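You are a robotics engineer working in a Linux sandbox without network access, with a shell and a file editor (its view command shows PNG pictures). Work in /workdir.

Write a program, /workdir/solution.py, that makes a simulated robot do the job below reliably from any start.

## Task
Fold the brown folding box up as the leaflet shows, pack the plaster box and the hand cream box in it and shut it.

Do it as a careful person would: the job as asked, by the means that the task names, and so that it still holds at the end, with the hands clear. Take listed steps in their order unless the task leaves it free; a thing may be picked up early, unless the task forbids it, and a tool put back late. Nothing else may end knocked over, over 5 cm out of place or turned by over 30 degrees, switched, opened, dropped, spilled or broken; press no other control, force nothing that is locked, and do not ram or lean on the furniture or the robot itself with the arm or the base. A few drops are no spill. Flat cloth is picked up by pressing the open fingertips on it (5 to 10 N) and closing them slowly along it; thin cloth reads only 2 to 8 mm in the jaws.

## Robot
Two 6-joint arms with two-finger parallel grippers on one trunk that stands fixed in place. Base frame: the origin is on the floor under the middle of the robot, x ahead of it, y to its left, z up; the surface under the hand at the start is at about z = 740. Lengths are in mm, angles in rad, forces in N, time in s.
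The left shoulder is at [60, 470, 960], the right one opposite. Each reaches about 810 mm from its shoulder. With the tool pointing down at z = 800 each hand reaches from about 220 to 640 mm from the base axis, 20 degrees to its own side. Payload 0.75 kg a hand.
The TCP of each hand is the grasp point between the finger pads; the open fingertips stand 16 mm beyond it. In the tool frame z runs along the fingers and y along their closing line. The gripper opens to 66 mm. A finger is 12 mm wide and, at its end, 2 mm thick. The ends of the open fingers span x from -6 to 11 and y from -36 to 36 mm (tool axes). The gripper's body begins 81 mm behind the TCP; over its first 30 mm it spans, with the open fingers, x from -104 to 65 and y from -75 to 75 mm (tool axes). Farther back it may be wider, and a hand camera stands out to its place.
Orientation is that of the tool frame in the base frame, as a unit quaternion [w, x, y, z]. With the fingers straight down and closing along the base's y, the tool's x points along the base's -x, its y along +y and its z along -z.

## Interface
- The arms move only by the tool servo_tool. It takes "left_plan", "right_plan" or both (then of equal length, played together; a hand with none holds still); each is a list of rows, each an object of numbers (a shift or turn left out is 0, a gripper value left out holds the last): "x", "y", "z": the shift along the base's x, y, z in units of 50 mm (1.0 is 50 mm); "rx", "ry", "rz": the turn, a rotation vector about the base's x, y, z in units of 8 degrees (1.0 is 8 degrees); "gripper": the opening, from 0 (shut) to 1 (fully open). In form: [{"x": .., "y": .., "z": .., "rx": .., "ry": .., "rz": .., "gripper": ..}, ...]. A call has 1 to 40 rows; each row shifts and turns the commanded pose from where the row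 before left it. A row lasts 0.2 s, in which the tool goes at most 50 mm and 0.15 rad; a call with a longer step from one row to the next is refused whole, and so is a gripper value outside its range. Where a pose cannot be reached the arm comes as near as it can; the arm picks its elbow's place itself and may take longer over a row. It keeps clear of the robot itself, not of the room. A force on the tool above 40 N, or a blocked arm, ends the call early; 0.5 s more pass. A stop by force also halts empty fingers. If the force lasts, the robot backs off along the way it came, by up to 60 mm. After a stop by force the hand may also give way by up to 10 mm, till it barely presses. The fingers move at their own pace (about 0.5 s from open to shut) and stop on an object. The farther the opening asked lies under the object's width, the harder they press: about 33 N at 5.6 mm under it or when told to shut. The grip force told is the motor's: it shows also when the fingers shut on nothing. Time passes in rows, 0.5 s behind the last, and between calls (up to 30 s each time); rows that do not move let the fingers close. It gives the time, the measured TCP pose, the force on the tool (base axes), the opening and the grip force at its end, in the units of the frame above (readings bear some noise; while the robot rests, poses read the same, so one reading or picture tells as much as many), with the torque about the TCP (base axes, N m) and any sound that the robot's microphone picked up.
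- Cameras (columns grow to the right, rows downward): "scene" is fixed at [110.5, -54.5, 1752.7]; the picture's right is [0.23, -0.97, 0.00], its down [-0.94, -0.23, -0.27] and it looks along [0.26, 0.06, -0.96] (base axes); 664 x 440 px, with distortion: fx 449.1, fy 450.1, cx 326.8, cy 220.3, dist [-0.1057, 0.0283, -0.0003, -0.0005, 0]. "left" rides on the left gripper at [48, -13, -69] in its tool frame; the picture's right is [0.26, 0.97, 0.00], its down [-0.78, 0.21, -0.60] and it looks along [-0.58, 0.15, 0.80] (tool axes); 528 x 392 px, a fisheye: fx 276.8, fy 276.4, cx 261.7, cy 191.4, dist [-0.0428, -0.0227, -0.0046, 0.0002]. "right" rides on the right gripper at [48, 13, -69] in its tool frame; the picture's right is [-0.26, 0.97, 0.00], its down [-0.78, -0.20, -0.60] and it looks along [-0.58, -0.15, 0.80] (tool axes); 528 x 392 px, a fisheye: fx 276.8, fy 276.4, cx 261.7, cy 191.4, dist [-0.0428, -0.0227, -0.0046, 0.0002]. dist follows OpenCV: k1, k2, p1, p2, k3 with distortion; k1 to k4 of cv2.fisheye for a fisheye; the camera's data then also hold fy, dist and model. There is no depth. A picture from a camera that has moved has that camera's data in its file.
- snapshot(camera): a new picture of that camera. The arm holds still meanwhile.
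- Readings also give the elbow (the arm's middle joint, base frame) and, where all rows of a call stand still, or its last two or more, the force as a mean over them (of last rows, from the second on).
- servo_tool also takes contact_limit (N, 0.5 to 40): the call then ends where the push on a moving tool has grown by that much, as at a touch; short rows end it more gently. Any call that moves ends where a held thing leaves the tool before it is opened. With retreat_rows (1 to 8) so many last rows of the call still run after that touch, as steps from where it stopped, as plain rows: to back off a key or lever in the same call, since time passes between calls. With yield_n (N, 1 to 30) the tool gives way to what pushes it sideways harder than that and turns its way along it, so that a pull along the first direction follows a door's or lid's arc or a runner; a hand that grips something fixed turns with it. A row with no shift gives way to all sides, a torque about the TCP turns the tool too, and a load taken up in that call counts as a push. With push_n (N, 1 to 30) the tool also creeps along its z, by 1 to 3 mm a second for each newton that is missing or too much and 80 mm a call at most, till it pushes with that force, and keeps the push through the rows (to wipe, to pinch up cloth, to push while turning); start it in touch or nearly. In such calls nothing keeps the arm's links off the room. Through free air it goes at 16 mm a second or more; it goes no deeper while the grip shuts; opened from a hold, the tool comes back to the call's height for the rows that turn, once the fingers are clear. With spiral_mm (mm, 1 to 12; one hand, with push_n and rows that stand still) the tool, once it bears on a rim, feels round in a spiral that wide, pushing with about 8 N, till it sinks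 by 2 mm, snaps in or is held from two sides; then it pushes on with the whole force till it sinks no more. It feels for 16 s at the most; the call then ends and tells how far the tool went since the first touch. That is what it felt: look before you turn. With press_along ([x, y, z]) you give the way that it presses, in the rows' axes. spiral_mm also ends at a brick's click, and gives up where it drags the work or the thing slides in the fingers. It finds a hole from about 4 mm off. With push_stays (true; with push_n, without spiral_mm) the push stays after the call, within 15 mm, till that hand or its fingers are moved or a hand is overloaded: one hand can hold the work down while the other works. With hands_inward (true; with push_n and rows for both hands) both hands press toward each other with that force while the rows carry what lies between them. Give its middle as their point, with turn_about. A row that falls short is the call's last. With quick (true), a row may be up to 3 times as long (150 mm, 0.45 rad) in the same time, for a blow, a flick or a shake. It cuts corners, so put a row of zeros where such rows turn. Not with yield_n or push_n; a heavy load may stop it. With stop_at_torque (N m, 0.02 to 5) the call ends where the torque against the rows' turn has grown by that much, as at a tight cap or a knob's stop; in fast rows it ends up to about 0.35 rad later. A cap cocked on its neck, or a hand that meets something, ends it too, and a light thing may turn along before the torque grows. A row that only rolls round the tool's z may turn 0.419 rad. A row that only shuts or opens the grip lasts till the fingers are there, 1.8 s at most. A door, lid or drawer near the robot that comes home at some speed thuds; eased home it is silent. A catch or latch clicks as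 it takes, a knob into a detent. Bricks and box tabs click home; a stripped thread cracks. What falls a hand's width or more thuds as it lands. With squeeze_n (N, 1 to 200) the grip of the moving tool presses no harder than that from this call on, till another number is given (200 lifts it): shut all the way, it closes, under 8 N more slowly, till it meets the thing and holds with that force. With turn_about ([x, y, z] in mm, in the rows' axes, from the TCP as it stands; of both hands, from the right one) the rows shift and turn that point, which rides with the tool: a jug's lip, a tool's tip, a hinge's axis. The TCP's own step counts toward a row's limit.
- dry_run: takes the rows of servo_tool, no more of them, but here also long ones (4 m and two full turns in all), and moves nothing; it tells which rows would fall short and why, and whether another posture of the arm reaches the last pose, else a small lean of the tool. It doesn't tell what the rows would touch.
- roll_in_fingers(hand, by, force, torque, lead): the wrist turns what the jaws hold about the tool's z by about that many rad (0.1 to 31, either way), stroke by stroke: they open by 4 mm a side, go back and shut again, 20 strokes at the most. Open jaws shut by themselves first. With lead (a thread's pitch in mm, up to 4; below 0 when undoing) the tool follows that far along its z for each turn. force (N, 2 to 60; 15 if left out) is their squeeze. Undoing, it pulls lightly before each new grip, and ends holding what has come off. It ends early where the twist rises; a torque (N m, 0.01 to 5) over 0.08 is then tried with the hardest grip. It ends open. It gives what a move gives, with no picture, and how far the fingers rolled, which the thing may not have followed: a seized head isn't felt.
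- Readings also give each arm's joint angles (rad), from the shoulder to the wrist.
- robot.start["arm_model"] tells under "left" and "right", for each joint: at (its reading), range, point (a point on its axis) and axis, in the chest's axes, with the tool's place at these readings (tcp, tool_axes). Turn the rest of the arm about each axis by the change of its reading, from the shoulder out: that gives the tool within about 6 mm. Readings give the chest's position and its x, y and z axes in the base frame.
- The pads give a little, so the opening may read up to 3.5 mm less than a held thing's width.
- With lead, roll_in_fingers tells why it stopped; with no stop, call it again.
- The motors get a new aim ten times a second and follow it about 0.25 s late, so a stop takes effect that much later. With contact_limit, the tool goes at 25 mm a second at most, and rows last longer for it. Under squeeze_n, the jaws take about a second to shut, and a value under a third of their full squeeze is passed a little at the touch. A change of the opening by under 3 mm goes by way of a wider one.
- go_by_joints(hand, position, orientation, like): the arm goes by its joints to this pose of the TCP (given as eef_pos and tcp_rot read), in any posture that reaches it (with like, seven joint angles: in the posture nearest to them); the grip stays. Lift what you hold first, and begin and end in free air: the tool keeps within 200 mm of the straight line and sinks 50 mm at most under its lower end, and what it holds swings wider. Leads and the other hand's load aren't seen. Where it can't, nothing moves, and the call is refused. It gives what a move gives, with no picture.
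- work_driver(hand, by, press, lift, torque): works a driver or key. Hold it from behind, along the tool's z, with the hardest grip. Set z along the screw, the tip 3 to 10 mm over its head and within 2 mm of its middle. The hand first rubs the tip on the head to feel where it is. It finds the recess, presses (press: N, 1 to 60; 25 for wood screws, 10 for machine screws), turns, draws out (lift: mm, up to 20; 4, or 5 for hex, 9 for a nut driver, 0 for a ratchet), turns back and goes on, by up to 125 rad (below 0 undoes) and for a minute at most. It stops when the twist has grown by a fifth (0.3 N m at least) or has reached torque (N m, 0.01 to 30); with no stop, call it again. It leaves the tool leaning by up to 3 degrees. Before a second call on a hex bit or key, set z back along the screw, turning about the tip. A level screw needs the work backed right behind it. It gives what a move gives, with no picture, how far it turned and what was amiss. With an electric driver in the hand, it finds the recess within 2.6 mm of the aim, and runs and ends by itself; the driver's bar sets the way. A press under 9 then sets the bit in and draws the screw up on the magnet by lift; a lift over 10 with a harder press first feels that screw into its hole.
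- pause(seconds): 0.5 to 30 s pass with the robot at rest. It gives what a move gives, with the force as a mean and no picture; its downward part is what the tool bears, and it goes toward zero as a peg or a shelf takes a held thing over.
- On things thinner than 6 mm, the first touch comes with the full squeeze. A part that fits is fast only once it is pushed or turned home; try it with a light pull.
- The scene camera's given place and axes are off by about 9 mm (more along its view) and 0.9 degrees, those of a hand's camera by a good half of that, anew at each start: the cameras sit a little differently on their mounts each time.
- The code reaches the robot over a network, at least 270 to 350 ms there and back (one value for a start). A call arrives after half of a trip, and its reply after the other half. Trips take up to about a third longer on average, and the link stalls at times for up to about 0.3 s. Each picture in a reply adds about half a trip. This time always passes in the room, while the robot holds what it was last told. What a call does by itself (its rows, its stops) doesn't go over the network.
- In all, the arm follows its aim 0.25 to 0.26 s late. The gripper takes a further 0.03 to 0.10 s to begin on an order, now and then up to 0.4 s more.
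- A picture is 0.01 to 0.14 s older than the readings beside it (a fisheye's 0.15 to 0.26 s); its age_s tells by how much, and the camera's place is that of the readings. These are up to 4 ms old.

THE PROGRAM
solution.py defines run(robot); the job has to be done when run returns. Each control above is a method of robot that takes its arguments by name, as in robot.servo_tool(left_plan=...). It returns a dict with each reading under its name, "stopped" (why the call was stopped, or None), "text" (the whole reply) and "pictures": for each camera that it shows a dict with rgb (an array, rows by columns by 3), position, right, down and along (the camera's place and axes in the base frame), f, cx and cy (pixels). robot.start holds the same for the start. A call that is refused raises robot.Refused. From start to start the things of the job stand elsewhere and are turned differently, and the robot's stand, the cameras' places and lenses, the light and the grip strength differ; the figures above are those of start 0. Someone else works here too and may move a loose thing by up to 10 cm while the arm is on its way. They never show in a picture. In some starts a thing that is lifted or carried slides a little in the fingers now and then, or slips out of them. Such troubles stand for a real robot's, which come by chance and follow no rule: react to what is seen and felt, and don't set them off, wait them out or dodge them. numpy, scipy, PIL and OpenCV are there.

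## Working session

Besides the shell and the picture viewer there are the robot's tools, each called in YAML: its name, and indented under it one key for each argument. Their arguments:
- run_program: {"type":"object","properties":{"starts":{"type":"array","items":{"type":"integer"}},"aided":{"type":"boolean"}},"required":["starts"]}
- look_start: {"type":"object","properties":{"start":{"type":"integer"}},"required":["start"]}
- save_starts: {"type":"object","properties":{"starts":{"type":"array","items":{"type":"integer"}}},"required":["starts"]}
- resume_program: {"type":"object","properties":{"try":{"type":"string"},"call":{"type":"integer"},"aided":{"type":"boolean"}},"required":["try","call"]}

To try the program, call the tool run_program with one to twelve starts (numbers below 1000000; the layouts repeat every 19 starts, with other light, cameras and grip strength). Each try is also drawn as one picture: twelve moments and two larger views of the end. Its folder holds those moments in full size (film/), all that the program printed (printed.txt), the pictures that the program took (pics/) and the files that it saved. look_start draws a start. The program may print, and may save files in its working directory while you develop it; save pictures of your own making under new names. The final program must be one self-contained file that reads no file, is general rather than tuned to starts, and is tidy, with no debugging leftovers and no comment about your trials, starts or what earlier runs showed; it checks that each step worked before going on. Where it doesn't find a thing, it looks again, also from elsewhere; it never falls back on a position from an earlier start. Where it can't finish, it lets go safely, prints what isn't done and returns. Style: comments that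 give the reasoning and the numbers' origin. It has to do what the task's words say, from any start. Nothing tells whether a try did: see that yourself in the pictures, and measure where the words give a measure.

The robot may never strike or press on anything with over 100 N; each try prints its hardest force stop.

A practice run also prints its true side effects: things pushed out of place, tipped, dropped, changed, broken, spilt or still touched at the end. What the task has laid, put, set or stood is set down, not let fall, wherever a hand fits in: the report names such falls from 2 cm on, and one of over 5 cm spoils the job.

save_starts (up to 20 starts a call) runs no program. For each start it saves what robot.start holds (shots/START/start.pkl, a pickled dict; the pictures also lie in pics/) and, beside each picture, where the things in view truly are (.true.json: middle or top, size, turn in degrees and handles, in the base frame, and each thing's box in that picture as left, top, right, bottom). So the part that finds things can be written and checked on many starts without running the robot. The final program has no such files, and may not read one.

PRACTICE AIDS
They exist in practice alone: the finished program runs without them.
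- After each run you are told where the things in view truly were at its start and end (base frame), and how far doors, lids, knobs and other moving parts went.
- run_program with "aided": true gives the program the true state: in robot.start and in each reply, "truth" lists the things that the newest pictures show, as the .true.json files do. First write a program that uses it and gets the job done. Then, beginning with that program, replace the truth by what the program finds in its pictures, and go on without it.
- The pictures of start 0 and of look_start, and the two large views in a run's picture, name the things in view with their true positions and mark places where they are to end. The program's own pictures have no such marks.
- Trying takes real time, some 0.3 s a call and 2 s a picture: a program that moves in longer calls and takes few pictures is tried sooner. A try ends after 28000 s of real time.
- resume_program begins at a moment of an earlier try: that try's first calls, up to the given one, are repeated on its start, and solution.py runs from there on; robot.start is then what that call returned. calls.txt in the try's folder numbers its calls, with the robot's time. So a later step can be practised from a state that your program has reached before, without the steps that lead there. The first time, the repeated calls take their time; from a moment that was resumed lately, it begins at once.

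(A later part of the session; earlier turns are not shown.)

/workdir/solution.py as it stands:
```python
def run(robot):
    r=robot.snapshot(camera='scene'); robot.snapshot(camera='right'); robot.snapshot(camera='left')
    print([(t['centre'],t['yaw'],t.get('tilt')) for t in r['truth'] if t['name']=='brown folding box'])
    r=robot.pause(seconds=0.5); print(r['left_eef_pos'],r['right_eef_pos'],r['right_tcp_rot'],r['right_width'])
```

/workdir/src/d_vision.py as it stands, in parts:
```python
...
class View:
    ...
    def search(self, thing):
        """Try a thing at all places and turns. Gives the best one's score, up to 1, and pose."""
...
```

resume_program:
  try: "098_start423"
  call: 333
  aided: true

```text
start 423: the program ran to its end; ended at 860 s after 4 calls; force stops 0; side effects: none; picture: runs/101_start423/film.png
truly, at the start (base frame, mm): brown folding box middle [391.0, 131.0, 741.0], turned 18.0 degrees; plaster box middle [535.0, -159.0, 751.0], turned 93.0 degrees; brown folding box inside top [390.0, 133.0, 743.0], turned 18.0 degrees; hand cream box middle [371.0, -178.0, 753.0], turned 66.0 degrees; brown folding box inner wall middle [440.0, -23.0, 741.0], turned to -0.0 degrees (shut 90.0, open 0.0); yellow-taped parcel middle [338.0, -335.0, 761.0], turned -93.0 degrees; brown folding box wall top middle [431.0, 5.0, 741.0], turned to -0.0 degrees (shut 90.0, open 0.0); brown folding box left front ear middle [314.0, -1.0, 741.0], turned to -0.0 degrees (shut 90.0, open 0.0); brown folding box front wall middle [422.0, 33.0, 741.0], turned to -0.0 degrees (shut 90.0, open 0.0); brown folding box left side middle [283.0, 97.0, 741.0], turned to -0.0 degrees (shut 90.0, open 0.0); brown folding box left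 back ear middle [252.0, 195.0, 741.0], turned to 0.0 degrees (shut 90.0, open 0.0); brown folding box back wall middle [359.0, 230.0, 741.0], turned to -0.0 degrees (shut 90.0, open 0.0); brown folding box left lid wing middle [231.0, 295.0, 741.0], turned to 0.0 degrees (shut 90.0, open 0.0); orange-taped parcel middle [338.0, -428.0, 766.0], turned -87.0 degrees; brown folding box lid middle [330.0, 323.0, 741.0], turned to 0.0 degrees (shut 90.0, open 0.0); brown folding box right front ear middle [530.0, 68.0, 741.0], turned to -0.0 degrees (shut 90.0, open 0.0)
truly, at the end (base frame, mm): brown folding box middle [353.0, 150.0, 741.0], turned -48.0 degrees; plaster box middle [535.0, -159.0, 751.0], turned 93.0 degrees; brown folding box inside top [354.0, 151.0, 743.0], turned -48.0 degrees; hand cream box middle [386.0, -203.0, 753.0], turned 15.0 degrees; brown folding box front wall middle [296.0, 99.0, 768.0], turned to 89.5 degrees (shut 90.0, open 0.0); brown folding box inner wall middle [302.0, 103.0, 769.0], turned to 97.6 degrees (shut 90.0, open 0.0); brown folding box wall top middle [299.0, 101.0, 795.0], turned to 81.6 degrees (shut 90.0, open 0.0); brown folding box left side middle [295.0, 214.0, 768.0], turned to 90.2 degrees (shut 90.0, open 0.0); brown folding box right side middle [411.0, 86.0, 768.0], turned to 90.3 degrees (shut 90.0, open 0.0); brown folding box lid flap middle [483.0, 268.0, 919.0], turned to 58.3 degrees (shut 90.0, open 0.0); brown folding box left lid wing middle [399.0, 302.0, 850.0], turned to 92.7 degrees (shut 90.0, open 0.0); brown folding box left back ear middle [370.0, 242.0, 768.0], turned to 88.7 degrees (shut 90.0, open 0.0); brown folding box right back ear middle [447.0, 158.0, 768.0], turned to 87.3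 degrees (shut 90.0, open 0.0); brown folding box back wall middle [425.0, 216.0, 758.0], turned to 38.0 degrees (shut 90.0, open 0.0); brown folding box lid middle [466.0, 253.0, 837.0], turned to 23.7 degrees (shut 90.0, open 0.0); brown folding box right lid wing middle [509.0, 182.0, 850.0], turned to 92.2 degrees (shut 90.0, open 0.0)
truly, parts that move: brown folding box inner wall turns from 90 (shut) to 0 (open) degrees: -0 at the start, -0 to 97.6 on the way, 97.6 at the end; brown folding box wall top turns from 90 (shut) to 0 (open) degrees: -0 at the start, -0 to 81.6 on the way, 81.6 at the end; brown folding box left front ear turns from 90 (shut) to 0 (open) degrees: -0 at the start, -0 to -0 on the way, -0 at the end; brown folding box front wall turns from 90 (shut) to 0 (open) degrees: -0 at the start, -0 to 89.5 on the way, 89.5 at the end; brown folding box left side turns from 90 (shut) to 0 (open) degrees: -0 at the start, -0 to 90.2 on the way, 90.2 at the end; brown folding box left back ear turns from 90 (shut) to 0 (open) degrees: 0 at the start, 0 to 88.9 on the way, 88.7 at the end; brown folding box back wall turns from 90 (shut) to 0 (open) degrees: -0 at the start, -0 to 38.6 on the way, 38 at the end; brown folding box left lid wing turns from 90 (shut) to 0 (open) degrees: 0 at the start, 0 to 92.7 on the way, 92.7 at the end
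[([353.0, 150.0, 741.0], -48.0, 0)]
[366.8, 316.9, 1024.0] [261.2, 95.1, 778.7] [-0.138, 0.797, 0.575, 0.123] 39.6
```

```bash
cd /workdir; python3 - <<'E'
import cv2,numpy as np,glob
ims=[cv2.resize(cv2.imread(f),(440,310)) for f in sorted(glob.glob('runs/101*/pics/*.png'))[-3:]]
cv2.imwrite('tmp/a.png',np.hstack(ims))
E
```

```text
(no output)
```

View /workdir/tmp/a.png

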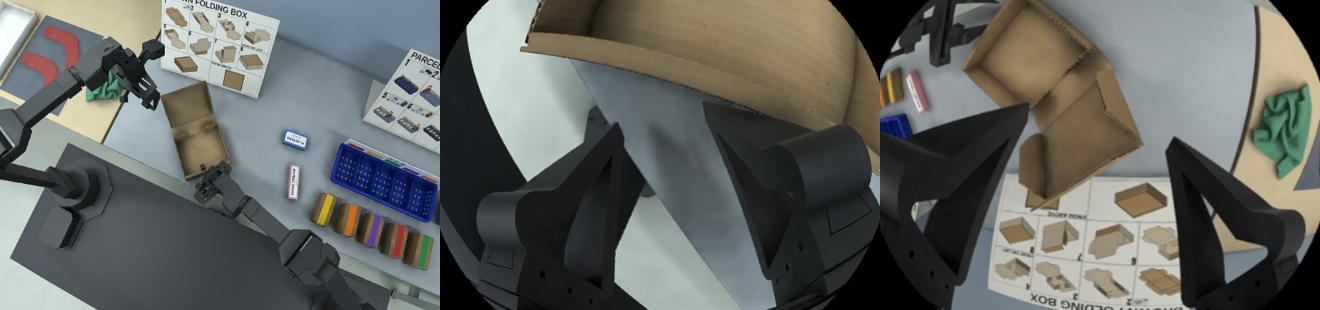

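resume_program:
  try: "098_start423"
  call: 332
  aided: true

```text
start 423: the program ran to its end; ended at 851 s after 4 calls; force stops 0; side effects: none; picture: runs/102_start423/film.png
truly, at the start (base frame, mm): brown folding box middle [391.0, 131.0, 741.0], turned 18.0 degrees; plaster box middle [535.0, -159.0, 751.0], turned 93.0 degrees; brown folding box inside top [390.0, 133.0, 743.0], turned 18.0 degrees; hand cream box middle [371.0, -178.0, 753.0], turned 66.0 degrees; brown folding box inner wall middle [440.0, -23.0, 741.0], turned to -0.0 degrees (shut 90.0, open 0.0); yellow-taped parcel middle [338.0, -335.0, 761.0], turned -93.0 degrees; brown folding box wall top middle [431.0, 5.0, 741.0], turned to -0.0 degrees (shut 90.0, open 0.0); brown folding box left front ear middle [314.0, -1.0, 741.0], turned to -0.0 degrees (shut 90.0, open 0.0); brown folding box front wall middle [422.0, 33.0, 741.0], turned to -0.0 degrees (shut 90.0, open 0.0); brown folding box left side middle [283.0, 97.0, 741.0], turned to -0.0 degrees (shut 90.0, open 0.0); brown folding box left back ear middle [252.0, 195.0, 741.0], turned to 0.0 degrees (shut 90.0, open 0.0); brown folding box back wall middle [359.0, 230.0, 741.0], turned to -0.0 degrees (shut 90.0, open 0.0); brown folding box left lid wing middle [231.0, 295.0, 741.0], turned to 0.0 degrees (shut 90.0, open 0.0); orange-taped parcel middle [338.0, -428.0, 766.0], turned -87.0 degrees; brown folding box lid middle [330.0, 323.0, 741.0], turned to 0.0 degrees (shut 90.0, open 0.0); brown folding box right front ear middle [530.0, 68.0, 741.0], turned to -0.0 degrees (shut 90.0, open 0.0)
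truly, at the end (base frame, mm): brown folding box middle [342.0, 89.0, 789.0], turned -24.0 degrees; plaster box middle [535.0, -159.0, 751.0], turned 93.0 degrees; brown folding box inside top [343.0, 91.0, 789.0], turned -24.0 degrees; hand cream box middle [386.0, -203.0, 753.0], turned 15.0 degrees; brown folding box front wall middle [325.0, 49.0, 858.0], turned to 89.5 degrees (shut 90.0, open 0.0); brown folding box inner wall middle [327.0, 55.0, 854.0], turned to 97.6 degrees (shut 90.0, open 0.0); brown folding box wall top middle [332.0, 67.0, 877.0], turned to 81.6 degrees (shut 90.0, open 0.0); brown folding box right side middle [428.0, 69.0, 810.0], turned to 90.3 degrees (shut 90.0, open 0.0); brown folding box left side middle [269.0, 139.0, 810.0], turned to 90.2 degrees (shut 90.0, open 0.0); brown folding box lid flap middle [441.0, 315.0, 821.0], turned to 58.3 degrees (shut 90.0, open 0.0); brown folding box left lid wing middle [337.0, 280.0, 790.0], turned to 92.7 degrees (shut 90.0, open 0.0); brown folding box right back ear middle [424.0, 134.0, 763.0], turned to 87.5 degrees (shut 90.0, open 0.0); brown folding box left back ear middle [319.0, 180.0, 764.0], turned to 88.8 degrees (shut 90.0, open 0.0); brown folding box back wall middle [377.0, 168.0, 741.0], turned to 38.6 degrees (shut 90.0, open 0.0); brown folding box lid middle [413.0, 252.0, 770.0], turned to 23.8 degrees (shut 90.0, open 0.0); brown folding box right lid wing middle [486.0, 215.0, 790.0], turned to 92.2 degrees (shut 90.0, open 0.0)
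truly, parts that move: brown folding box inner wall turns from 90 (shut) to 0 (open) degrees: -0 at the start, -0 to 97.6 on the way, 97.6 at the end; brown folding box wall top turns from 90 (shut) to 0 (open) degrees: -0 at the start, -0 to 81.6 on the way, 81.6 at the end; brown folding box left front ear turns from 90 (shut) to 0 (open) degrees: -0 at the start, -0 to -0 on the way, -0 at the end; brown folding box front wall turns from 90 (shut) to 0 (open) degrees: -0 at the start, -0 to 89.5 on the way, 89.5 at the end; brown folding box left side turns from 90 (shut) to 0 (open) degrees: -0 at the start, -0 to 90.2 on the way, 90.2 at the end; brown folding box left back ear turns from 90 (shut) to 0 (open) degrees: 0 at the start, 0 to 88.9 on the way, 88.8 at the end; brown folding box back wall turns from 90 (shut) to 0 (open) degrees: -0 at the start, -0 to 38.6 on the way, 38.6 at the end; brown folding box left lid wing turns from 90 (shut) to 0 (open) degrees: 0 at the start, 0 to 92.7 on the way, 92.7 at the end
[([342.0, 89.0, 789.0], -24.0, 39)]
[365.9, 317.0, 1023.5] [314.1, -48.9, 881.6] [-0.23, 0.757, 0.527, 0.311] 63.6
```

```bash
cd /workdir; head -12 runs/100_start423/calls.txt; grep -n "stand_by\|slide_tray" runs/100_start423/log.txt | head -3
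```

```text
1 1.2 s pause
2 3.9 s servo_tool
3 4.3 s snapshot
4 5.6 s snapshot
5 8.7 s servo_tool
6 9.0 s snapshot
7 14.9 s servo_tool
8 15.2 s snapshot
9 17.5 s servo_tool
10 17.9 s snapshot
11 25.6 s servo_tool
12 25.9 s snapshot
4:336 stand_by:63 L(-58,230,274) e(-1,0,4) F(-2,0,-3) w66 R(-1,-117,124) e(-1,0,-4) F(1,2,-2) w64 back=42 box(345,75,-19,0)
5:337 slide_tray:47 R(-89,-6,22) e(-3,-3,-2) F(1,1,1) w40 
6:338 slide_tray:48 R(-88,-5,22) e(-2,-2,-2) F(-1,-5,1) w1.7 g33 box(346,77,-18,0)
```

```bash
cd /workdir; python3 - <<'E'
import glob,re,collections
R=collections.defaultdict(list)
for f in sorted(glob.glob('runs/095_*/log.txt')):
    step=0;k=0
    for l in open(f):
        m=re.search(r'MARK (\d+)',l)
        if m: step=int(m[1])+1;k=0
        if ' see err' in l:
            p=re.findall(r' (\d+)/(\d+)(?= |\n)',l); a=sum(int(x) for x,_ in p); b=sum(int(y) for _,y in p)
            R[step,k].append(a/max(b,1)); k+=1
for key in sorted(R): 
    v=sorted(R[key]); 
    if v[0]<0.9: print(key,len(v),' '.join(f'{x:.2f}' for x in v[:6]))
E
awk '{printf "%s:%s:%s ", $1,$2,substr($4,1,3)}' runs/098_start419/calls.txt | grep -o ' 27[0-9]:.* 33[0-9]:[0-9.]*'; ls runs/098_start419/pics | grep scene.png | tr '\n' ' '
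```

```text
(0, 0) 12 0.87 0.98 0.99 1.00 1.00 1.00
(3, 0) 12 0.90 0.90 0.91 0.91 0.91 0.92
(4, 0) 12 0.90 0.92 0.93 0.94 0.96 0.96
(5, 0) 12 0.90 0.90 0.92 0.94 0.94 0.95
(7, 2) 12 0.89 0.90 0.91 0.92 0.92 0.93
(9, 0) 12 0.72 0.78 0.89 0.93 0.94 0.97
(9, 1) 12 0.88 0.94 0.95 0.96 0.96 0.96
(11, 0) 12 0.88 0.90 0.91 0.93 0.95 0.96
 270:660.3:ser 271:661.7:ser 272:663.4:ser 273:671.0:ser 274:674.8:pau 275:678.1:ser 276:680.0:ser 277:681.3:ser 278:685.8:ser 279:688.1:ser 280:694.5:ser 281:703.4:pau 282:707.8:ser 283:712.5:ser 284:712.9:sna 285:713.4:sna 286:713.9:sna 287:717.1:ser 288:721.0:ser 289:722.0:ser 290:724.2:ser 291:725.7:ser 292:728.5:ser 293:728.8:sna 294:729.3:sna 295:729.8:sna 296:733.9:ser 297:736.6:ser 298:737.6:ser 299:740.4:ser 300:742.5:ser 301:742.8:sna 302:743.3:sna 303:743.8:sna 304:747.0:ser 305:749.2:ser 306:756.9:ser 307:757.3:sna 308:757.8:sna 309:758.3:sna 310:761.4:ser 311:762.5:ser 312:770.0:ser 313:778.8:pau 314:782.0:ser 315:783.1:ser 316:784.7:ser 317:788.8:ser 318:789.1:sna 319:789.6:sna 320:790.1:sna 321:794.1:ser 322:794.5:sna 323:795.0:sna 324:795.5:sna 325:798.5:ser 326:800.1:ser 327:807.6:ser 328:816.4:pau 329:819.6:ser 330:821.2:ser 331:823.0:ser 332:829.1:ser 333:829.4:sna 334:829.9:sna 335:830.4:sna 336:834.1:ser 337:834.4:sna 338:834.9:sna 339:835.4
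000_scene.png 003_scene.png 004_scene.png 029_scene.png 030_scene.png 031_scene.png 033_scene.png 035_scene.png 037_scene.png 057_scene.png 065_scene.png 072_scene.png 075_scene.png 076_scene.png 124_scene.png 132_scene.png 146_scene.png 150_scene.png 157_scene.png 172_scene.png 176_scene.png 190_scene.png 194_scene.png 209_scene.png 213_scene.png 227_scene.png 231_scene.png 245_scene.png 249_scene.png 256_scene.png 263_scene.png 268_scene.png 298_scene.png 319_scene.png 328_scene.png 336_scene.png 342_scene.png 353_scene.png 357_scene.png 368_scene.png 372_scene.png 383_scene.png 387_scene.png 388_scene.png 398_scene.png 407_scene.png 411_scene.png 412_scene.png 414_scene.png 425_scene.png 434_scene.png 440_scene.png 446_scene.png 455_scene.png 
```

```bash
cd /workdir && dev/build && wc -l solution.py src/* && diff solution.py tmp/sol_098.py | head; cat src/h_job.py src/f_fold.py
```

```text
   1583 solution.py
      0 src/__pycache__
     67 src/a_geometry.py
    273 src/b_arm.py
    132 src/c_box.py
    207 src/d_vision.py
    129 src/e_eyes.py
    456 src/f_fold.py
    227 src/g_pack.py
     85 src/h_job.py
   3159 total
from g_pack import *
# ---------------------------------------------------------------- the job

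TRIES = 4
# What a step is called, what does it, and the creases that a failed try may have left anywhere.
Step = namedtuple("Step", "words action arguments creases", defaults=((), ()))


class Job(Packer):
    """The steps in their order, each tried again if it fails."""

    def steps(self):
        cream, plaster = self.goods
        lid = ("back wall", "lid", "flap")
        steps = [Step("lay the blank out", self.prepare)]
        for k, name in SIDE_NAME.items():
            steps.append(Step(f"raise the {name} side", self.raise_side, (k,),
                              (name + " side", name + " front ear", name + " back ear")))
        for k, e in ((1, 1), (-1, 1), (-1, -1), (1, -1)):
            ear = f"{SIDE_NAME[k]} {END_NAME[e]} ear"
            steps.append(Step(f"fold the {ear} in", self.fold_ear, (k, e),
                              (ear, SIDE_NAME[k] + " side")))
        steps.append(Step("fold and lock the front wall", self.fold_front, (),
                          ("front wall", "wall top", "inner wall")))
        steps.append(Step("raise the back wall", self.raise_back, (), lid))
        for k, name in SIDE_NAME.items():
            steps.append(Step(f"fold the {name} wing in", self.fold_wing, (k,), (*lid, name + " wing")))
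        return steps + [Step("fold the flap in", self.fold_flap, (), lid),
                        Step("pack the hand cream box", self.pack, (cream, -38)),
                        Step("pack the plaster box", self.pack, (plaster, 27)),
                        Step("shut the lid", self.shut, (), lid)]

    def prepare(self):
        """Calibrate roughly, make room, bring the blank to its working place and calibrate there."""
        self.calibrate(4)
        self.chart()
        self.clear_bench()
        self.survey(("scene",))
        # The first fingertip needs a strip of table beside the near side.
        self.centre(0.4, BENCH["x"] + 6)
        self.calibrate(8)
        self.stand_by(*self.arms)

    def let_go(self):
        """Set down what is carried, stop pressing, open the fingers and draw both hands back."""
        for arm in self.arms:
            with contextlib.suppress(Trouble):
                if self.carrying and arm is self.right and arm.width() > 18:
                    self.push(arm, Point(np.r_[arm.goal.place[:2], TABLE + 8]), step=8)
            if arm is self.right:
                self.carrying = False
            with contextlib.suppress(Trouble):
                self.push(arm, Point(opening=max(arm.width() + 10, 30) if arm.width() < 56 else JAW,
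                                     force=SLACK))
                self.push(arm, Point(arm.goal.place - 90 * arm.goal.axes[:, 2]), step=10)

    def attempt(self, step, first):
        for tried in range(TRIES):
            try:
                if tried and not first:
                    self.stand_by(*self.arms)
                    self.survey(expected={name: self.box.state[name] for name in step.creases})
                if not first and self.box.state["lid"] < TUCKED:
                    self.centre()
                step.action(*step.arguments)
                return True
            except Trouble as trouble:
                print(f"Trying to {step.words}: {trouble}.")
                self.let_go()
        return False

    def work(self):
        steps = self.steps()
        for i, step in enumerate(steps):
            if not self.attempt(step, i == 0):
                print("Not done: " + "; ".join(step.words for step in steps[i:]) + ".")
                break
        else:
            print("The box is folded, packed and shut.")
        with contextlib.suppress(Trouble):
            self.park(*self.arms)


def run(robot):
    Job(robot).work()
from e_eyes import *
# ---------------------------------------------------------------- folding

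# A crease that is held for this long keeps 0.6 of its angle, so 155 degrees leave a right angle.
SETTING = 8
# From this angle of the lid on, its flap and wings reach into the box and hold it.
TUCKED = 72
AHEAD = np.array([0, 1.0, 0])


class Folder(Observer):
    """The steps of the leaflet. The left hand works at the lid's end, the right at the front."""

    def other(self, arm):
        return self.right if arm is self.left else self.left

    def along_with_box(self, goal, point):
        """The Points that take a hand along while the box goes to a new place."""
        points = []
        for self.box in self.box.toward(goal, 7):
            points.append(point())
        return points

    def slide_blank(self, goal):
        """Both hands press on the flat blank and slide it. They lean as far as their reach needs."""
        def on(arm, z, force=SLACK):
            return self.at((0, 140 * arm.side - 20, z), axes[arm], 40, force=force)

        axes = dict.fromkeys(self.arms, tool(0))
        for arm in self.arms:
            distance = np.linalg.norm((on(arm, 0).place - arm.shoulder)[:2])
            axes[arm] = tool(0, max(distance - 560, 0) / 3.6, -50 * arm.side - self.box.state["yaw"])
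        self.follow({arm: arm.path(on(arm, 70), on(arm, 16)) for arm in self.arms})
        stages = [[on(arm, 5) for arm in self.arms]]
        stages += self.along_with_box(goal, lambda: [on(arm, 5, -8 * UP) for arm in self.arms])
        self.follow({arm: arm.path(*points, step=7) for arm, points in zip(self.arms, zip(*stages))},
                    touching=True)

    def slide_tray(self, goal):
        """One hand takes the box by its near side and slides it."""
        arm = self.left if self.box.state["y"] > 140 else self.right

        def grip(z=25, opening=0):
            return self.at((1 - HALF_X, 0, z), self.facing(arm, 20), opening)

        self.stand_by(*self.arms)
        self.move(arm, grip(90, 40), grip(25, 40), step=15)
        self.push(arm, grip())
        self.push(arm, *self.along_with_box(goal, grip), step=7)
        self.push(arm, grip(25, 40))

    def centre(self, share=1.0, x=BENCH["x"]):
        """Bring the box to its working place, if it can be to within this share of the leeway."""
        goal = BENCH | {"x": x}
        for allowed in 4 * [share] + 3 * [1.0]:
            if all(abs(self.box.state[key] - goal[key]) < allowed * LEEWAY[key] for key in goal):
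                return
            if self.box.state["near side"] > 80:
                self.slide_tray(goal)
            else:
                self.slide_blank(goal)
            self.stand_by(*self.arms)
            self.survey()
        raise Trouble("the box does not slide to where both hands reach it")

    def hold(self, arm, x, y, force=16, height=80):
        """Press the floor on the table with both fingertips."""
        axes = self.facing(arm, 15 if arm is self.left else 28)
        self.move(arm, *self.rise(arm, height), self.at((x, y, height), axes),
                  self.at((x, y, 15), axes))
        self.push(arm, self.at((x, y, 3), axes), Point(force=force * arm.downward()))

    def braced(self, arm, *points, step=3):
        """A push during which the holding hand leans against it, so that the box stays put."""
        holder, path = self.other(arm), arm.path(*points, step=step)
        brace = [holder.goal._replace(force=np.r_[-0.65 * point.force[:2], holder.goal.force[2]])
                 for point in path]
        self.follow({arm: path, holder: brace}, touching=True)

    def around(self, hinge, outward, axes):
        """Gives Points for the outer fingertip by its angle and radius about a crease of the floor.

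        It presses toward the crease and pulls along the arc; the hand leans out by `lean`.
        """
        hinge, outward = np.r_[hinge, 0.5], np.r_[outward, 0.0]

        def point(angle, radius, press=0, pull=0, lean=5, lift=0, opening=JAW):
            radial = outward * cosd(angle) + UP * sind(angle)
            along = UP * cosd(angle) - outward * sind(angle)
            return self.at(hinge + radius * radial + lift * UP,
                           turn(np.cross(UP, outward) * np.radians(lean)) @ axes,
                           opening, outward, pull * along - press * radial)

        return point

    def pry(self, arm, point, radii, angles, press, pull):
        """Lift a flat panel by the friction of a fingertip that is pressed against its edge."""
        width = radii[0]
        self.move(arm, point(0, width + 6, lift=80), point(0, width + 6, lift=10))
        self.braced(arm, point(0, width + 6), point(0, width + 6, 0, -3), point(0, width, 4, -3),
                    point(0, width, press, -3))
        self.braced(arm, *[point(angle, radius, press, pull)
                           for angle, radius in zip(angles, radii)], step=width / 15)
        self.wait(3)
        self.braced(arm, point(angles[-1], radii[-1]), point(angles[-1] - 5, width + 10), step=10)

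    def loosen_side(self, k):
        """Bend a flat side up, so that a finger gets under it."""
        arm, name = self.left, SIDE_NAME[k] + " side"
        # At the near side the joints' friction adds to both forces, and the robot stops at 40 N.
        hold, press = (15, 12.5) if k < 0 else (20, 16)
        for _ in range(3):
            self.hold(self.right, -20 * k, 5, hold)
            self.survey(("left", "scene"))
            self.pry(arm, self.around((k * HALF_X, 28), (k, 0), self.facing(arm, 3)),
                     [WALL] * 7, np.linspace(4, 42, 7), press, 5)
            self.survey(("left", "scene"), {name: 18})
            if self.box.state[name] > 8:
                return
            if k < 0:
                # The finger may have caught the table's edge instead of the card's.
                self.stand_by(*self.arms)
                self.centre(0.4, BENCH["x"] + 16)
        raise Trouble(f"the fingertip slips off the {name}")

    def raise_side(self, k):
        """Step 2. The side is folded over to its stop, from where it springs back to upright."""
        arm, name = self.left, SIDE_NAME[k] + " side"
        if self.box.state[name] < 12:
            self.loosen_side(k)
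            self.hold(self.right, -20 * k, -25, height=15)
            start = 16
        else:
            self.hold(self.right, -20 * k, -25)
            self.survey(("left", "scene"))
            start = min(self.box.state[name], 70)
        point = self.around((k * HALF_X, 50), (k, 0), self.facing(arm, 15))

        def under(angle, touch=1):
            # The edge now lies 11 mm up the finger's pad, which leans by 12 degrees.
            x, z = WALL * cosd(angle) + 1.5 * sind(angle) - 2.3, WALL * sind(angle) - 11
            return point(np.degrees(np.arctan2(z, x)), np.hypot(x, z) + 7 * (1 - touch),
                         touch * np.interp(angle, [10, 30, 60], [8, 6, 0]),
                         touch * min(4, (angle - start) / 3), lean=8)

        if arm.goal.place[2] > TABLE + 70:
            self.move(arm, point(0, WALL + 8, lift=80))
        self.braced(arm, under(start, 0), step=8)
        self.braced(arm, *[under(angle) for angle in np.linspace(start, 75, 9)], step=4)
        self.braced(arm, *[point(angle, 40, 0, np.interp(angle, [130, 160], [5, 12]), lift=1,
                                 lean=np.interp(angle, [90, 130, 160], [8, 5, 0]))
                           for angle in np.linspace(85, 156, 6)], step=4)
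        lowest = arm.goal.place[2]
        for _ in range(3):
            short = arm.pose()[0][2] - lowest
            if short > 1 and arm.force()[2] < 28:
                self.push(arm, Point(arm.goal.place - min(short, 6) * UP))
        self.wait(SETTING)
        self.braced(arm, point(100, 45), point(90, 90), step=10)
        self.stand_by(*self.arms)
        self.survey(expected={name: 94, SIDE_NAME[k] + " front ear": -30,
                              SIDE_NAME[k] + " back ear": -30})
        self.require(name, 88, 104)

    def fold_ear(self, k, e):
        """Step 3. One finger sweeps the ear in; then the jaws pinch it against its side."""
        arm = self.left if e > 0 else self.right
        name = f"{SIDE_NAME[k]} {END_NAME[e]} ear"
        axes = self.facing(arm, 26 if name == "far front ear" else 18)
        self.hold(self.other(arm), 18 * k, -5 - 20 * e)
        self.survey((arm.name, "scene"))

        def point(angle, radius, z, opening, finger, shift=(0, 0)):
            x, y = np.add(shift, (88 - radius * sind(angle), EAR_Y + radius * cosd(angle)))
            return self.at((k * x, e * y, z), axes, opening, (k * finger, 0, 0))

        def sweep(angle, opening, radius=45, z=9):
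            # Pushed higher up, the ear would tilt the side and dig into the floor.
            return point(angle, radius, z, opening, 1, (0, 5))

        def pinch(angle, opening, radius=38, z=29, inward=0):
            return point(angle, radius, z, opening, -1, (-inward, 0))

        if self.box.state[name] < 45:
            behind = np.clip(self.box.state[name] - 20, -65, -30)
            self.move(arm, sweep(behind, JAW, 60, 80), sweep(behind, JAW, 60))
            self.push(arm, sweep(0, JAW), sweep(25, 50), *[sweep(a, 30) for a in (50, 75, 100)],
                      step=8)
            self.wait(5)
            self.move(arm, sweep(70, 30), sweep(35, 30, 62), pinch(32, 44, 68), step=15)
        else:
            self.move(arm, pinch(32, 44, 68, 80), pinch(32, 44, 68))
        self.push(arm, pinch(105, 44), step=10)
        self.push(arm, pinch(106, 37), pinch(120, 33), step=30)
        self.push(arm, pinch(132, 28, 36, inward=2), pinch(143, 23, 36, inward=3), step=30)
        self.wait(SETTING)
        self.move(arm, pinch(125, 32, 36, inward=3), pinch(100, 39), pinch(75, 39),
                  pinch(70, 39, z=85), step=20)
        self.stand_by(*self.arms)
        self.survey(expected={name: 86, SIDE_NAME[k] + " side": 91})
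        self.require(name, 76, 100)

    def raise_front(self):
        """Step 4. The inner wall is bent up first, so that a finger gets under it."""
        arm = self.right
        point = self.around((0, -HALF_Y), (0, -1), tool(0))
        angles = np.linspace(4, 46, 8)
        for _ in range(5):
            # The panels buckle as they rise, so their edge comes nearer. Under a harder press the
            # crease behind the wall's top would give before the one in front of it, and then
            # the tabs would end above the floor.
            self.pry(arm, point, 110 - angles ** 2 / 200, angles, 9, 3)
            self.survey(("right", "scene"), {"wall top": 10})
            if self.box.state["wall top"] > 12:
                break
        else:
            raise Trouble("the fingertip slips off the inner wall")
        self.braced(arm, point(2, 120, lean=15), point(2, 120, lean=15, opening=20), step=10)
        self.braced(arm, *[point(angle, 102 - 12 * sind(angle), 4 * cosd(angle) ** 2, 2, lean=15,
                                 opening=20) for angle in np.linspace(2, 88, 9)], step=6)
        self.wait(3)
        self.survey(("right", "scene"), {"front wall": 75, "wall top": 25})
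        self.move(arm, self.astride(-124, 104, 20), self.astride(-124, 134, 20), step=15)
        self.require("front wall", 55, 100)
        self.box.state |= {"front wall": 36, "wall top": 22, "inner wall": 0}

    def astride(self, y, z, opening, lean=15, finger=AHEAD):
        """A Point with the fingers in line across the front wall."""
        return self.at((0, y, z), tool(0, lean, 90), opening, finger)

    def roll_front(self):
        """Step 5. One finger rolls the inner wall over the ears; the other backs the front wall."""
        arm, point = self.right, self.astride
        if self.box.state["wall top"] + self.box.state["inner wall"] < 60:
            self.move(arm, point(-180, 134, 10), point(-180, 45, 10), step=15)
            self.push(arm, point(-119, 66, 10), point(-80, 75, 10), step=6)
            # Of the two creases the first has to give first: the finger starts close to them.
            for angle, radius, opening, force in ((25, 22, 16, 7), (50, 26, 29, 5), (70, 31, 42, 2),
                                                  (90, 37, 52, 0)):
                radial, along = rot_x(-angle) @ UP, self.box.axes() @ rot_x(-angle) @ AHEAD
                _, y, z = (0, -74, 53) + radius * radial
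                self.braced(arm, point(y, z, opening)._replace(force=force * along), step=5)
            self.push(arm, point(-40, 41, 48), step=8)
        else:
            # It has been rolled before and has sprung out again.
            self.move(arm, *[point(-150, z, 44, 50, -AHEAD) for z in (100, 33)], step=15)
            self.push(arm, point(-100, 34, 44, 50, -AHEAD), point(-75, 40, 38, 50, -AHEAD))
            self.push(arm, point(-58, 55, 25, 40)._replace(force=-6 * UP), step=2)
            self.push(arm, point(-46, 47, 33, 18), step=2)
        # The box is let go, so that it centres itself between the closing fingers.
        self.move(self.left, Point(force=SLACK), self.at((0, 65, 85), self.facing(self.left, 15)))
        self.stand_by(self.left)
        self.box.state |= {"front wall": 90, "wall top": 80, "inner wall": 99}
        self.heard = ""
        # The tabs scrape over the floor. They jam unless the grip is low and the tray hangs in it.
        for stage in ((-42, 30, 40, 8), (-46, 20, 36, 2), (-52, 11, 27, 2), (-58, 12, 20, 3),
                      (-62, 15, 15, 4), (-69, 18, 2, 4)):
            self.push(arm, point(*stage), step=8)

    def seat_tabs(self):
        """The fingers slide down the wall that they pinch and drag the two tabs into their slots."""
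        arm = self.right
        self.push(arm, self.astride(-70, 4, 2, 2))
        force = 10
        for _ in range(5):
            if self.heard.count("click") < 2:
                self.push(arm, Point(force=force * arm.downward()))
                self.wait(3)
                # They slide at about the force of the grip; 27 N stay well under the robot's stop.
                force += np.clip(27 - arm.force()[2], 0, 6)
        self.push(arm, Point(force=SLACK))
        return self.heard.count("click") >= 2

    def lock_front(self):
        """The end of step 5. The wall is squeezed again and again, until the tabs are home."""
        arm, point = self.right, self.astride
        for _ in range(6):
            # Three layers of card between the jaws mean that the tabs are over their slots.
            if arm.width() < 3 * CARD + 0.5 and self.seat_tabs():
                break
            opening = arm.width() + 4
            self.push(arm, point(opening / 2 - 75, 14, opening, 2), Point(),
                      point(opening / 2 - 75, 9 if 16 < opening < 29 else 12, opening, 2))
            self.push(arm, point(-69, 14, 2, 3), Point())
        else:
            self.move(arm, *[point(-50, z, JAW, 2) for z in (12, 14, 16, 110)], step=10)
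            raise Trouble("the tabs have not clicked")
        self.move(arm, *[point(-60, z, 26, 2) for z in (12, 14, 16, 110)], step=10)
        self.stand_by(arm)
        self.box.state |= {name: 90 for name in HINGES if name.endswith(("side", "ear"))}
        self.survey(expected={"front wall": 90})
        self.require("front wall", 82, 98)

    def fold_front(self):
        """Steps 4 and 5, from wherever they have got to."""
        if self.box.state["front wall"] < 80:
            self.hold(self.left, 0, 20, 18)
            self.survey(("right", "scene"))
            if self.box.state["front wall"] < 30:
                self.raise_front()
            self.roll_front()
        else:
            self.move(self.right, self.astride(-60, 90, 26, 2), self.astride(-60, 14, 26, 2), step=15)
        self.lock_front()

    def hold_front(self):
        """Press on the top of the front wall, leaning away from the lid."""
        arm = self.right

        def point(z, press=0):
            return self.at((0, -70, z), self.facing(arm, 45), force=-press * UP)

        self.move(arm, *self.rise(arm, 70), point(70))
        self.push(arm, point(59), point(59, 14))

    def raise_back(self):
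        """Step 6. The right hand tips the tray, so that the left gets under the far end of the lid."""
        arm, holder = self.left, self.right

        def grip(tilt=0, opening=3, z=22, press=0):
            return self.at([0, -78, tilt / 6] + rot_x(tilt) @ [0, 5, z], tool(0, tilt, 90), opening,
                           force=-press * UP)

        def sweep(angle, radius, z=2):
            return self.at((0, HALF_Y + radius * cosd(angle), z + radius * sind(angle)),
                           self.facing(arm, 33), 50)

        self.move(holder, grip(0, 36, 80), grip(0, 36), step=15)
        self.push(holder, grip())
        self.push(holder, grip(6), grip(12))
        # The edge is now 60 mm up, so the fingers can stay above what lies on the table there.
        self.move(arm, sweep(24, 300), sweep(7, 255), sweep(8, 224), step=15)
        self.push(arm, sweep(14, 226), step=10)
        self.push(holder, grip(6), grip(press=10))
        self.push(arm, *[sweep(angle, 222) for angle in range(30, 101, 10)], step=12)
        self.wait(3)
        self.move(arm, sweep(80, 226), sweep(60, 226), sweep(45, 226), step=20)
        self.push(holder, grip(), grip(0, 36))
        self.move(holder, grip(0, 36, 80))
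        self.hold_front()
        # With the back wall stopped by the ears, the lid's own crease gives.
        self.push(arm, *[sweep(angle, 222) for angle in range(50, 91, 10)],
                  *[sweep(angle, 165, 54) for angle in range(100, 143, 7)], step=15)
        self.wait(SETTING)
        self.move(arm, sweep(110, 170, 54), sweep(85, 222), sweep(60, 230), sweep(60, 300), step=20)
        self.box.state |= {"back wall": 47, "lid": 27}
        self.stand_by(arm)
        self.survey(expected={"back wall": 47, "lid": 27})
        self.require("back wall", 35, 70)
        self.require("lid", 12, 45)

    def twist(self, name, grip, angles, approach, opening):
        """Grip a panel of the raised lid and turn it through these angles about its crease."""
        arm = self.left
        if not self.right.goal.force.any():
            self.hold_front()
        self.move(arm, grip(angles[0], approach, opening))
        self.survey(expected={key: self.box.state[key] for key in ("back wall", "lid")})
        self.move(arm, grip(angles[0], approach, opening), grip(angles[0], 0, opening), step=20)
        self.push(arm, Point(opening=0))
        if arm.width() < 0.8:
            raise Trouble(f"the fingers have missed the {name}")
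        self.push(arm, *[grip(angle) for angle in angles], step=8)
        self.wait(SETTING)
        if arm.width() < 0.8:
            raise Trouble(f"the {name} has slipped out of the fingers")
        rest = 0.61 * angles[-1]
        self.push(arm, grip(0.8 * angles[-1]), grip(rest), step=8)
        self.push(arm, Point(opening=25))
        self.move(arm, grip(rest, approach, 25))
        self.stand_by(arm)

    def on_panel(self, name, angle, bent, place, slant, hand, opening):
        """A Point with a panel between the jaws, coming from the flap's end.

        Early in the panel's turn, the back wall and the lid are brought to the angles `bent`.
        """
        state = self.box.state
        changes = {key: np.interp(angle - state[name], [0, 55], [state[key], value])
                   for key, value in zip(("back wall", "lid"), bent)}
        axes, shift = self.box.but(changes | {name: angle}).frames()[name]
        jaws = axes @ rot_z(slant) @ np.array([[-hand, 0, 0], [0, 0, -1], [0, -hand, 0]])
        return Point(shift + axes @ np.r_[place, 0] - 3 * jaws[:, 0], jaws, opening, SLACK)

    def fold_wing(self, k):
        """Step 7. As the wing nears the lid, the hand slants to stay clear of that."""
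        name = SIDE_NAME[k] + " wing"

        def grip(angle, out=0, opening=0):
            # The hand pushes the flap aside, which is easy as long as it meets the flap's edge.
            slant = np.interp(angle, [80, 140, 158, 163], [10, 26, 31, 40])
            # In line with the back wall the lid would snap through, so it is kept well bent.
            return self.on_panel(name, angle, (45.5, 41), (118 * k, 233 + out), -k * slant, k, opening)

        self.twist(name, grip, np.r_[np.linspace(self.box.state[name], 158, 16), 163], 110, 50)
        self.survey(expected={"back wall": 45, "lid": 25, "flap": -39, name: 93})
        # Once a wing is half way in, it hardly shows in any outline.
        self.require(name, 60, 125)

    def fold_flap(self):
        """The rest of step 7. The lid is bent back a little, to make room for the hand."""
        def grip(angle, out=0, opening=0):
            return self.on_panel("flap", angle, (42, 18), (0, 288 + out), max(angle, 0) / 4, 1, opening)

        self.twist("flap", grip, np.linspace(self.box.state["flap"], 100, 14), 65, JAW)
        self.survey(expected={"back wall": 38, "lid": 24, "flap": 56})
        self.require("flap", 0)

    def before(self, y, z, press=0, lean=47):
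        """A Point for the right hand as it reaches in low from the front."""
        return self.at((0, y, z), self.facing(self.right, lean), force=-press * UP)

    def tuck_flap(self):
        """One left finger keeps the back wall up while the other lowers the lid."""
        arm, helper, before = self.left, self.right, self.before

        def behind(y, z, lean):
            return self.at((0, y, z), tool(0, lean, -90), finger=AHEAD - UP)

        # The right fingertips keep the box from sliding away.
        self.move(helper, before(-100, 70), before(-95, 38, lean=42), before(-83, 38, lean=42),
                  step=15)
        self.move(arm, behind(300, 200, 40), behind(225, 44, 55), step=20)
        self.push(arm, behind(95, 44, 55), step=8)
        self.push(arm, behind(80, 44, 45), behind(80, 44, 38), behind(80, 44, 32))
        self.box.state["back wall"] = 90
        self.survey(("right", "scene"), {"lid": 64, "flap": 56})
        self.require("lid", 55, TUCKED)
        y, z = HALF_Y - LID * sind(self.box.state["lid"]), 54.5 + LID * cosd(self.box.state["lid"])
        arc = [before(y - 4 - 31 * sind(angle), z + 31 * cosd(angle))
               for angle in np.linspace(100, 183, 9)]
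        self.move(helper, before(-115, 52), before(-115, z + 5), arc[0], step=20)
        # The flap has to point back at the hinge to pass behind the front wall.
        self.push(helper, *arc)
        self.follow({helper: helper.path(before(-62, 68), step=4),
                     arm: arm.path(behind(80, 43, 27), behind(80, 42, 23), step=1.5)}, touching=True)
        self.move(helper, before(-100, 75), step=10)
        self.survey(("right", "scene"), {"lid": 78, "flap": 96})
        self.require("lid", TUCKED)
        self.push(arm, behind(80, 42, 18), behind(80, 42, 14))

    def shut(self):
        """Step 8. Pressed home, the lid is held by the friction of its wings and its flap."""
        arm, helper, before = self.left, self.right, self.before
        if self.box.state["lid"] < TUCKED:
            self.tuck_flap()
        self.move(helper, before(-90, 90), before(-58, 85))
        self.push(helper, before(-58, 58), before(-58, 58, 1.5))
        self.box.state |= {"back wall": 89, "lid": 92, "flap": 88}
        self.move(arm, Point(arm.goal.place + self.box.axes() @ (0, 30, 45)), step=10)
        self.wait(SETTING)
        self.stand_by(*self.arms)
        self.survey(expected={"lid": 92, "flap": 88})
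        self.require("lid", 84)
        # A flap that has missed the inside would now lie flat on the front wall and stick out.
        self.require("flap", 40)wc: src/__pycache__: Is a directory
```

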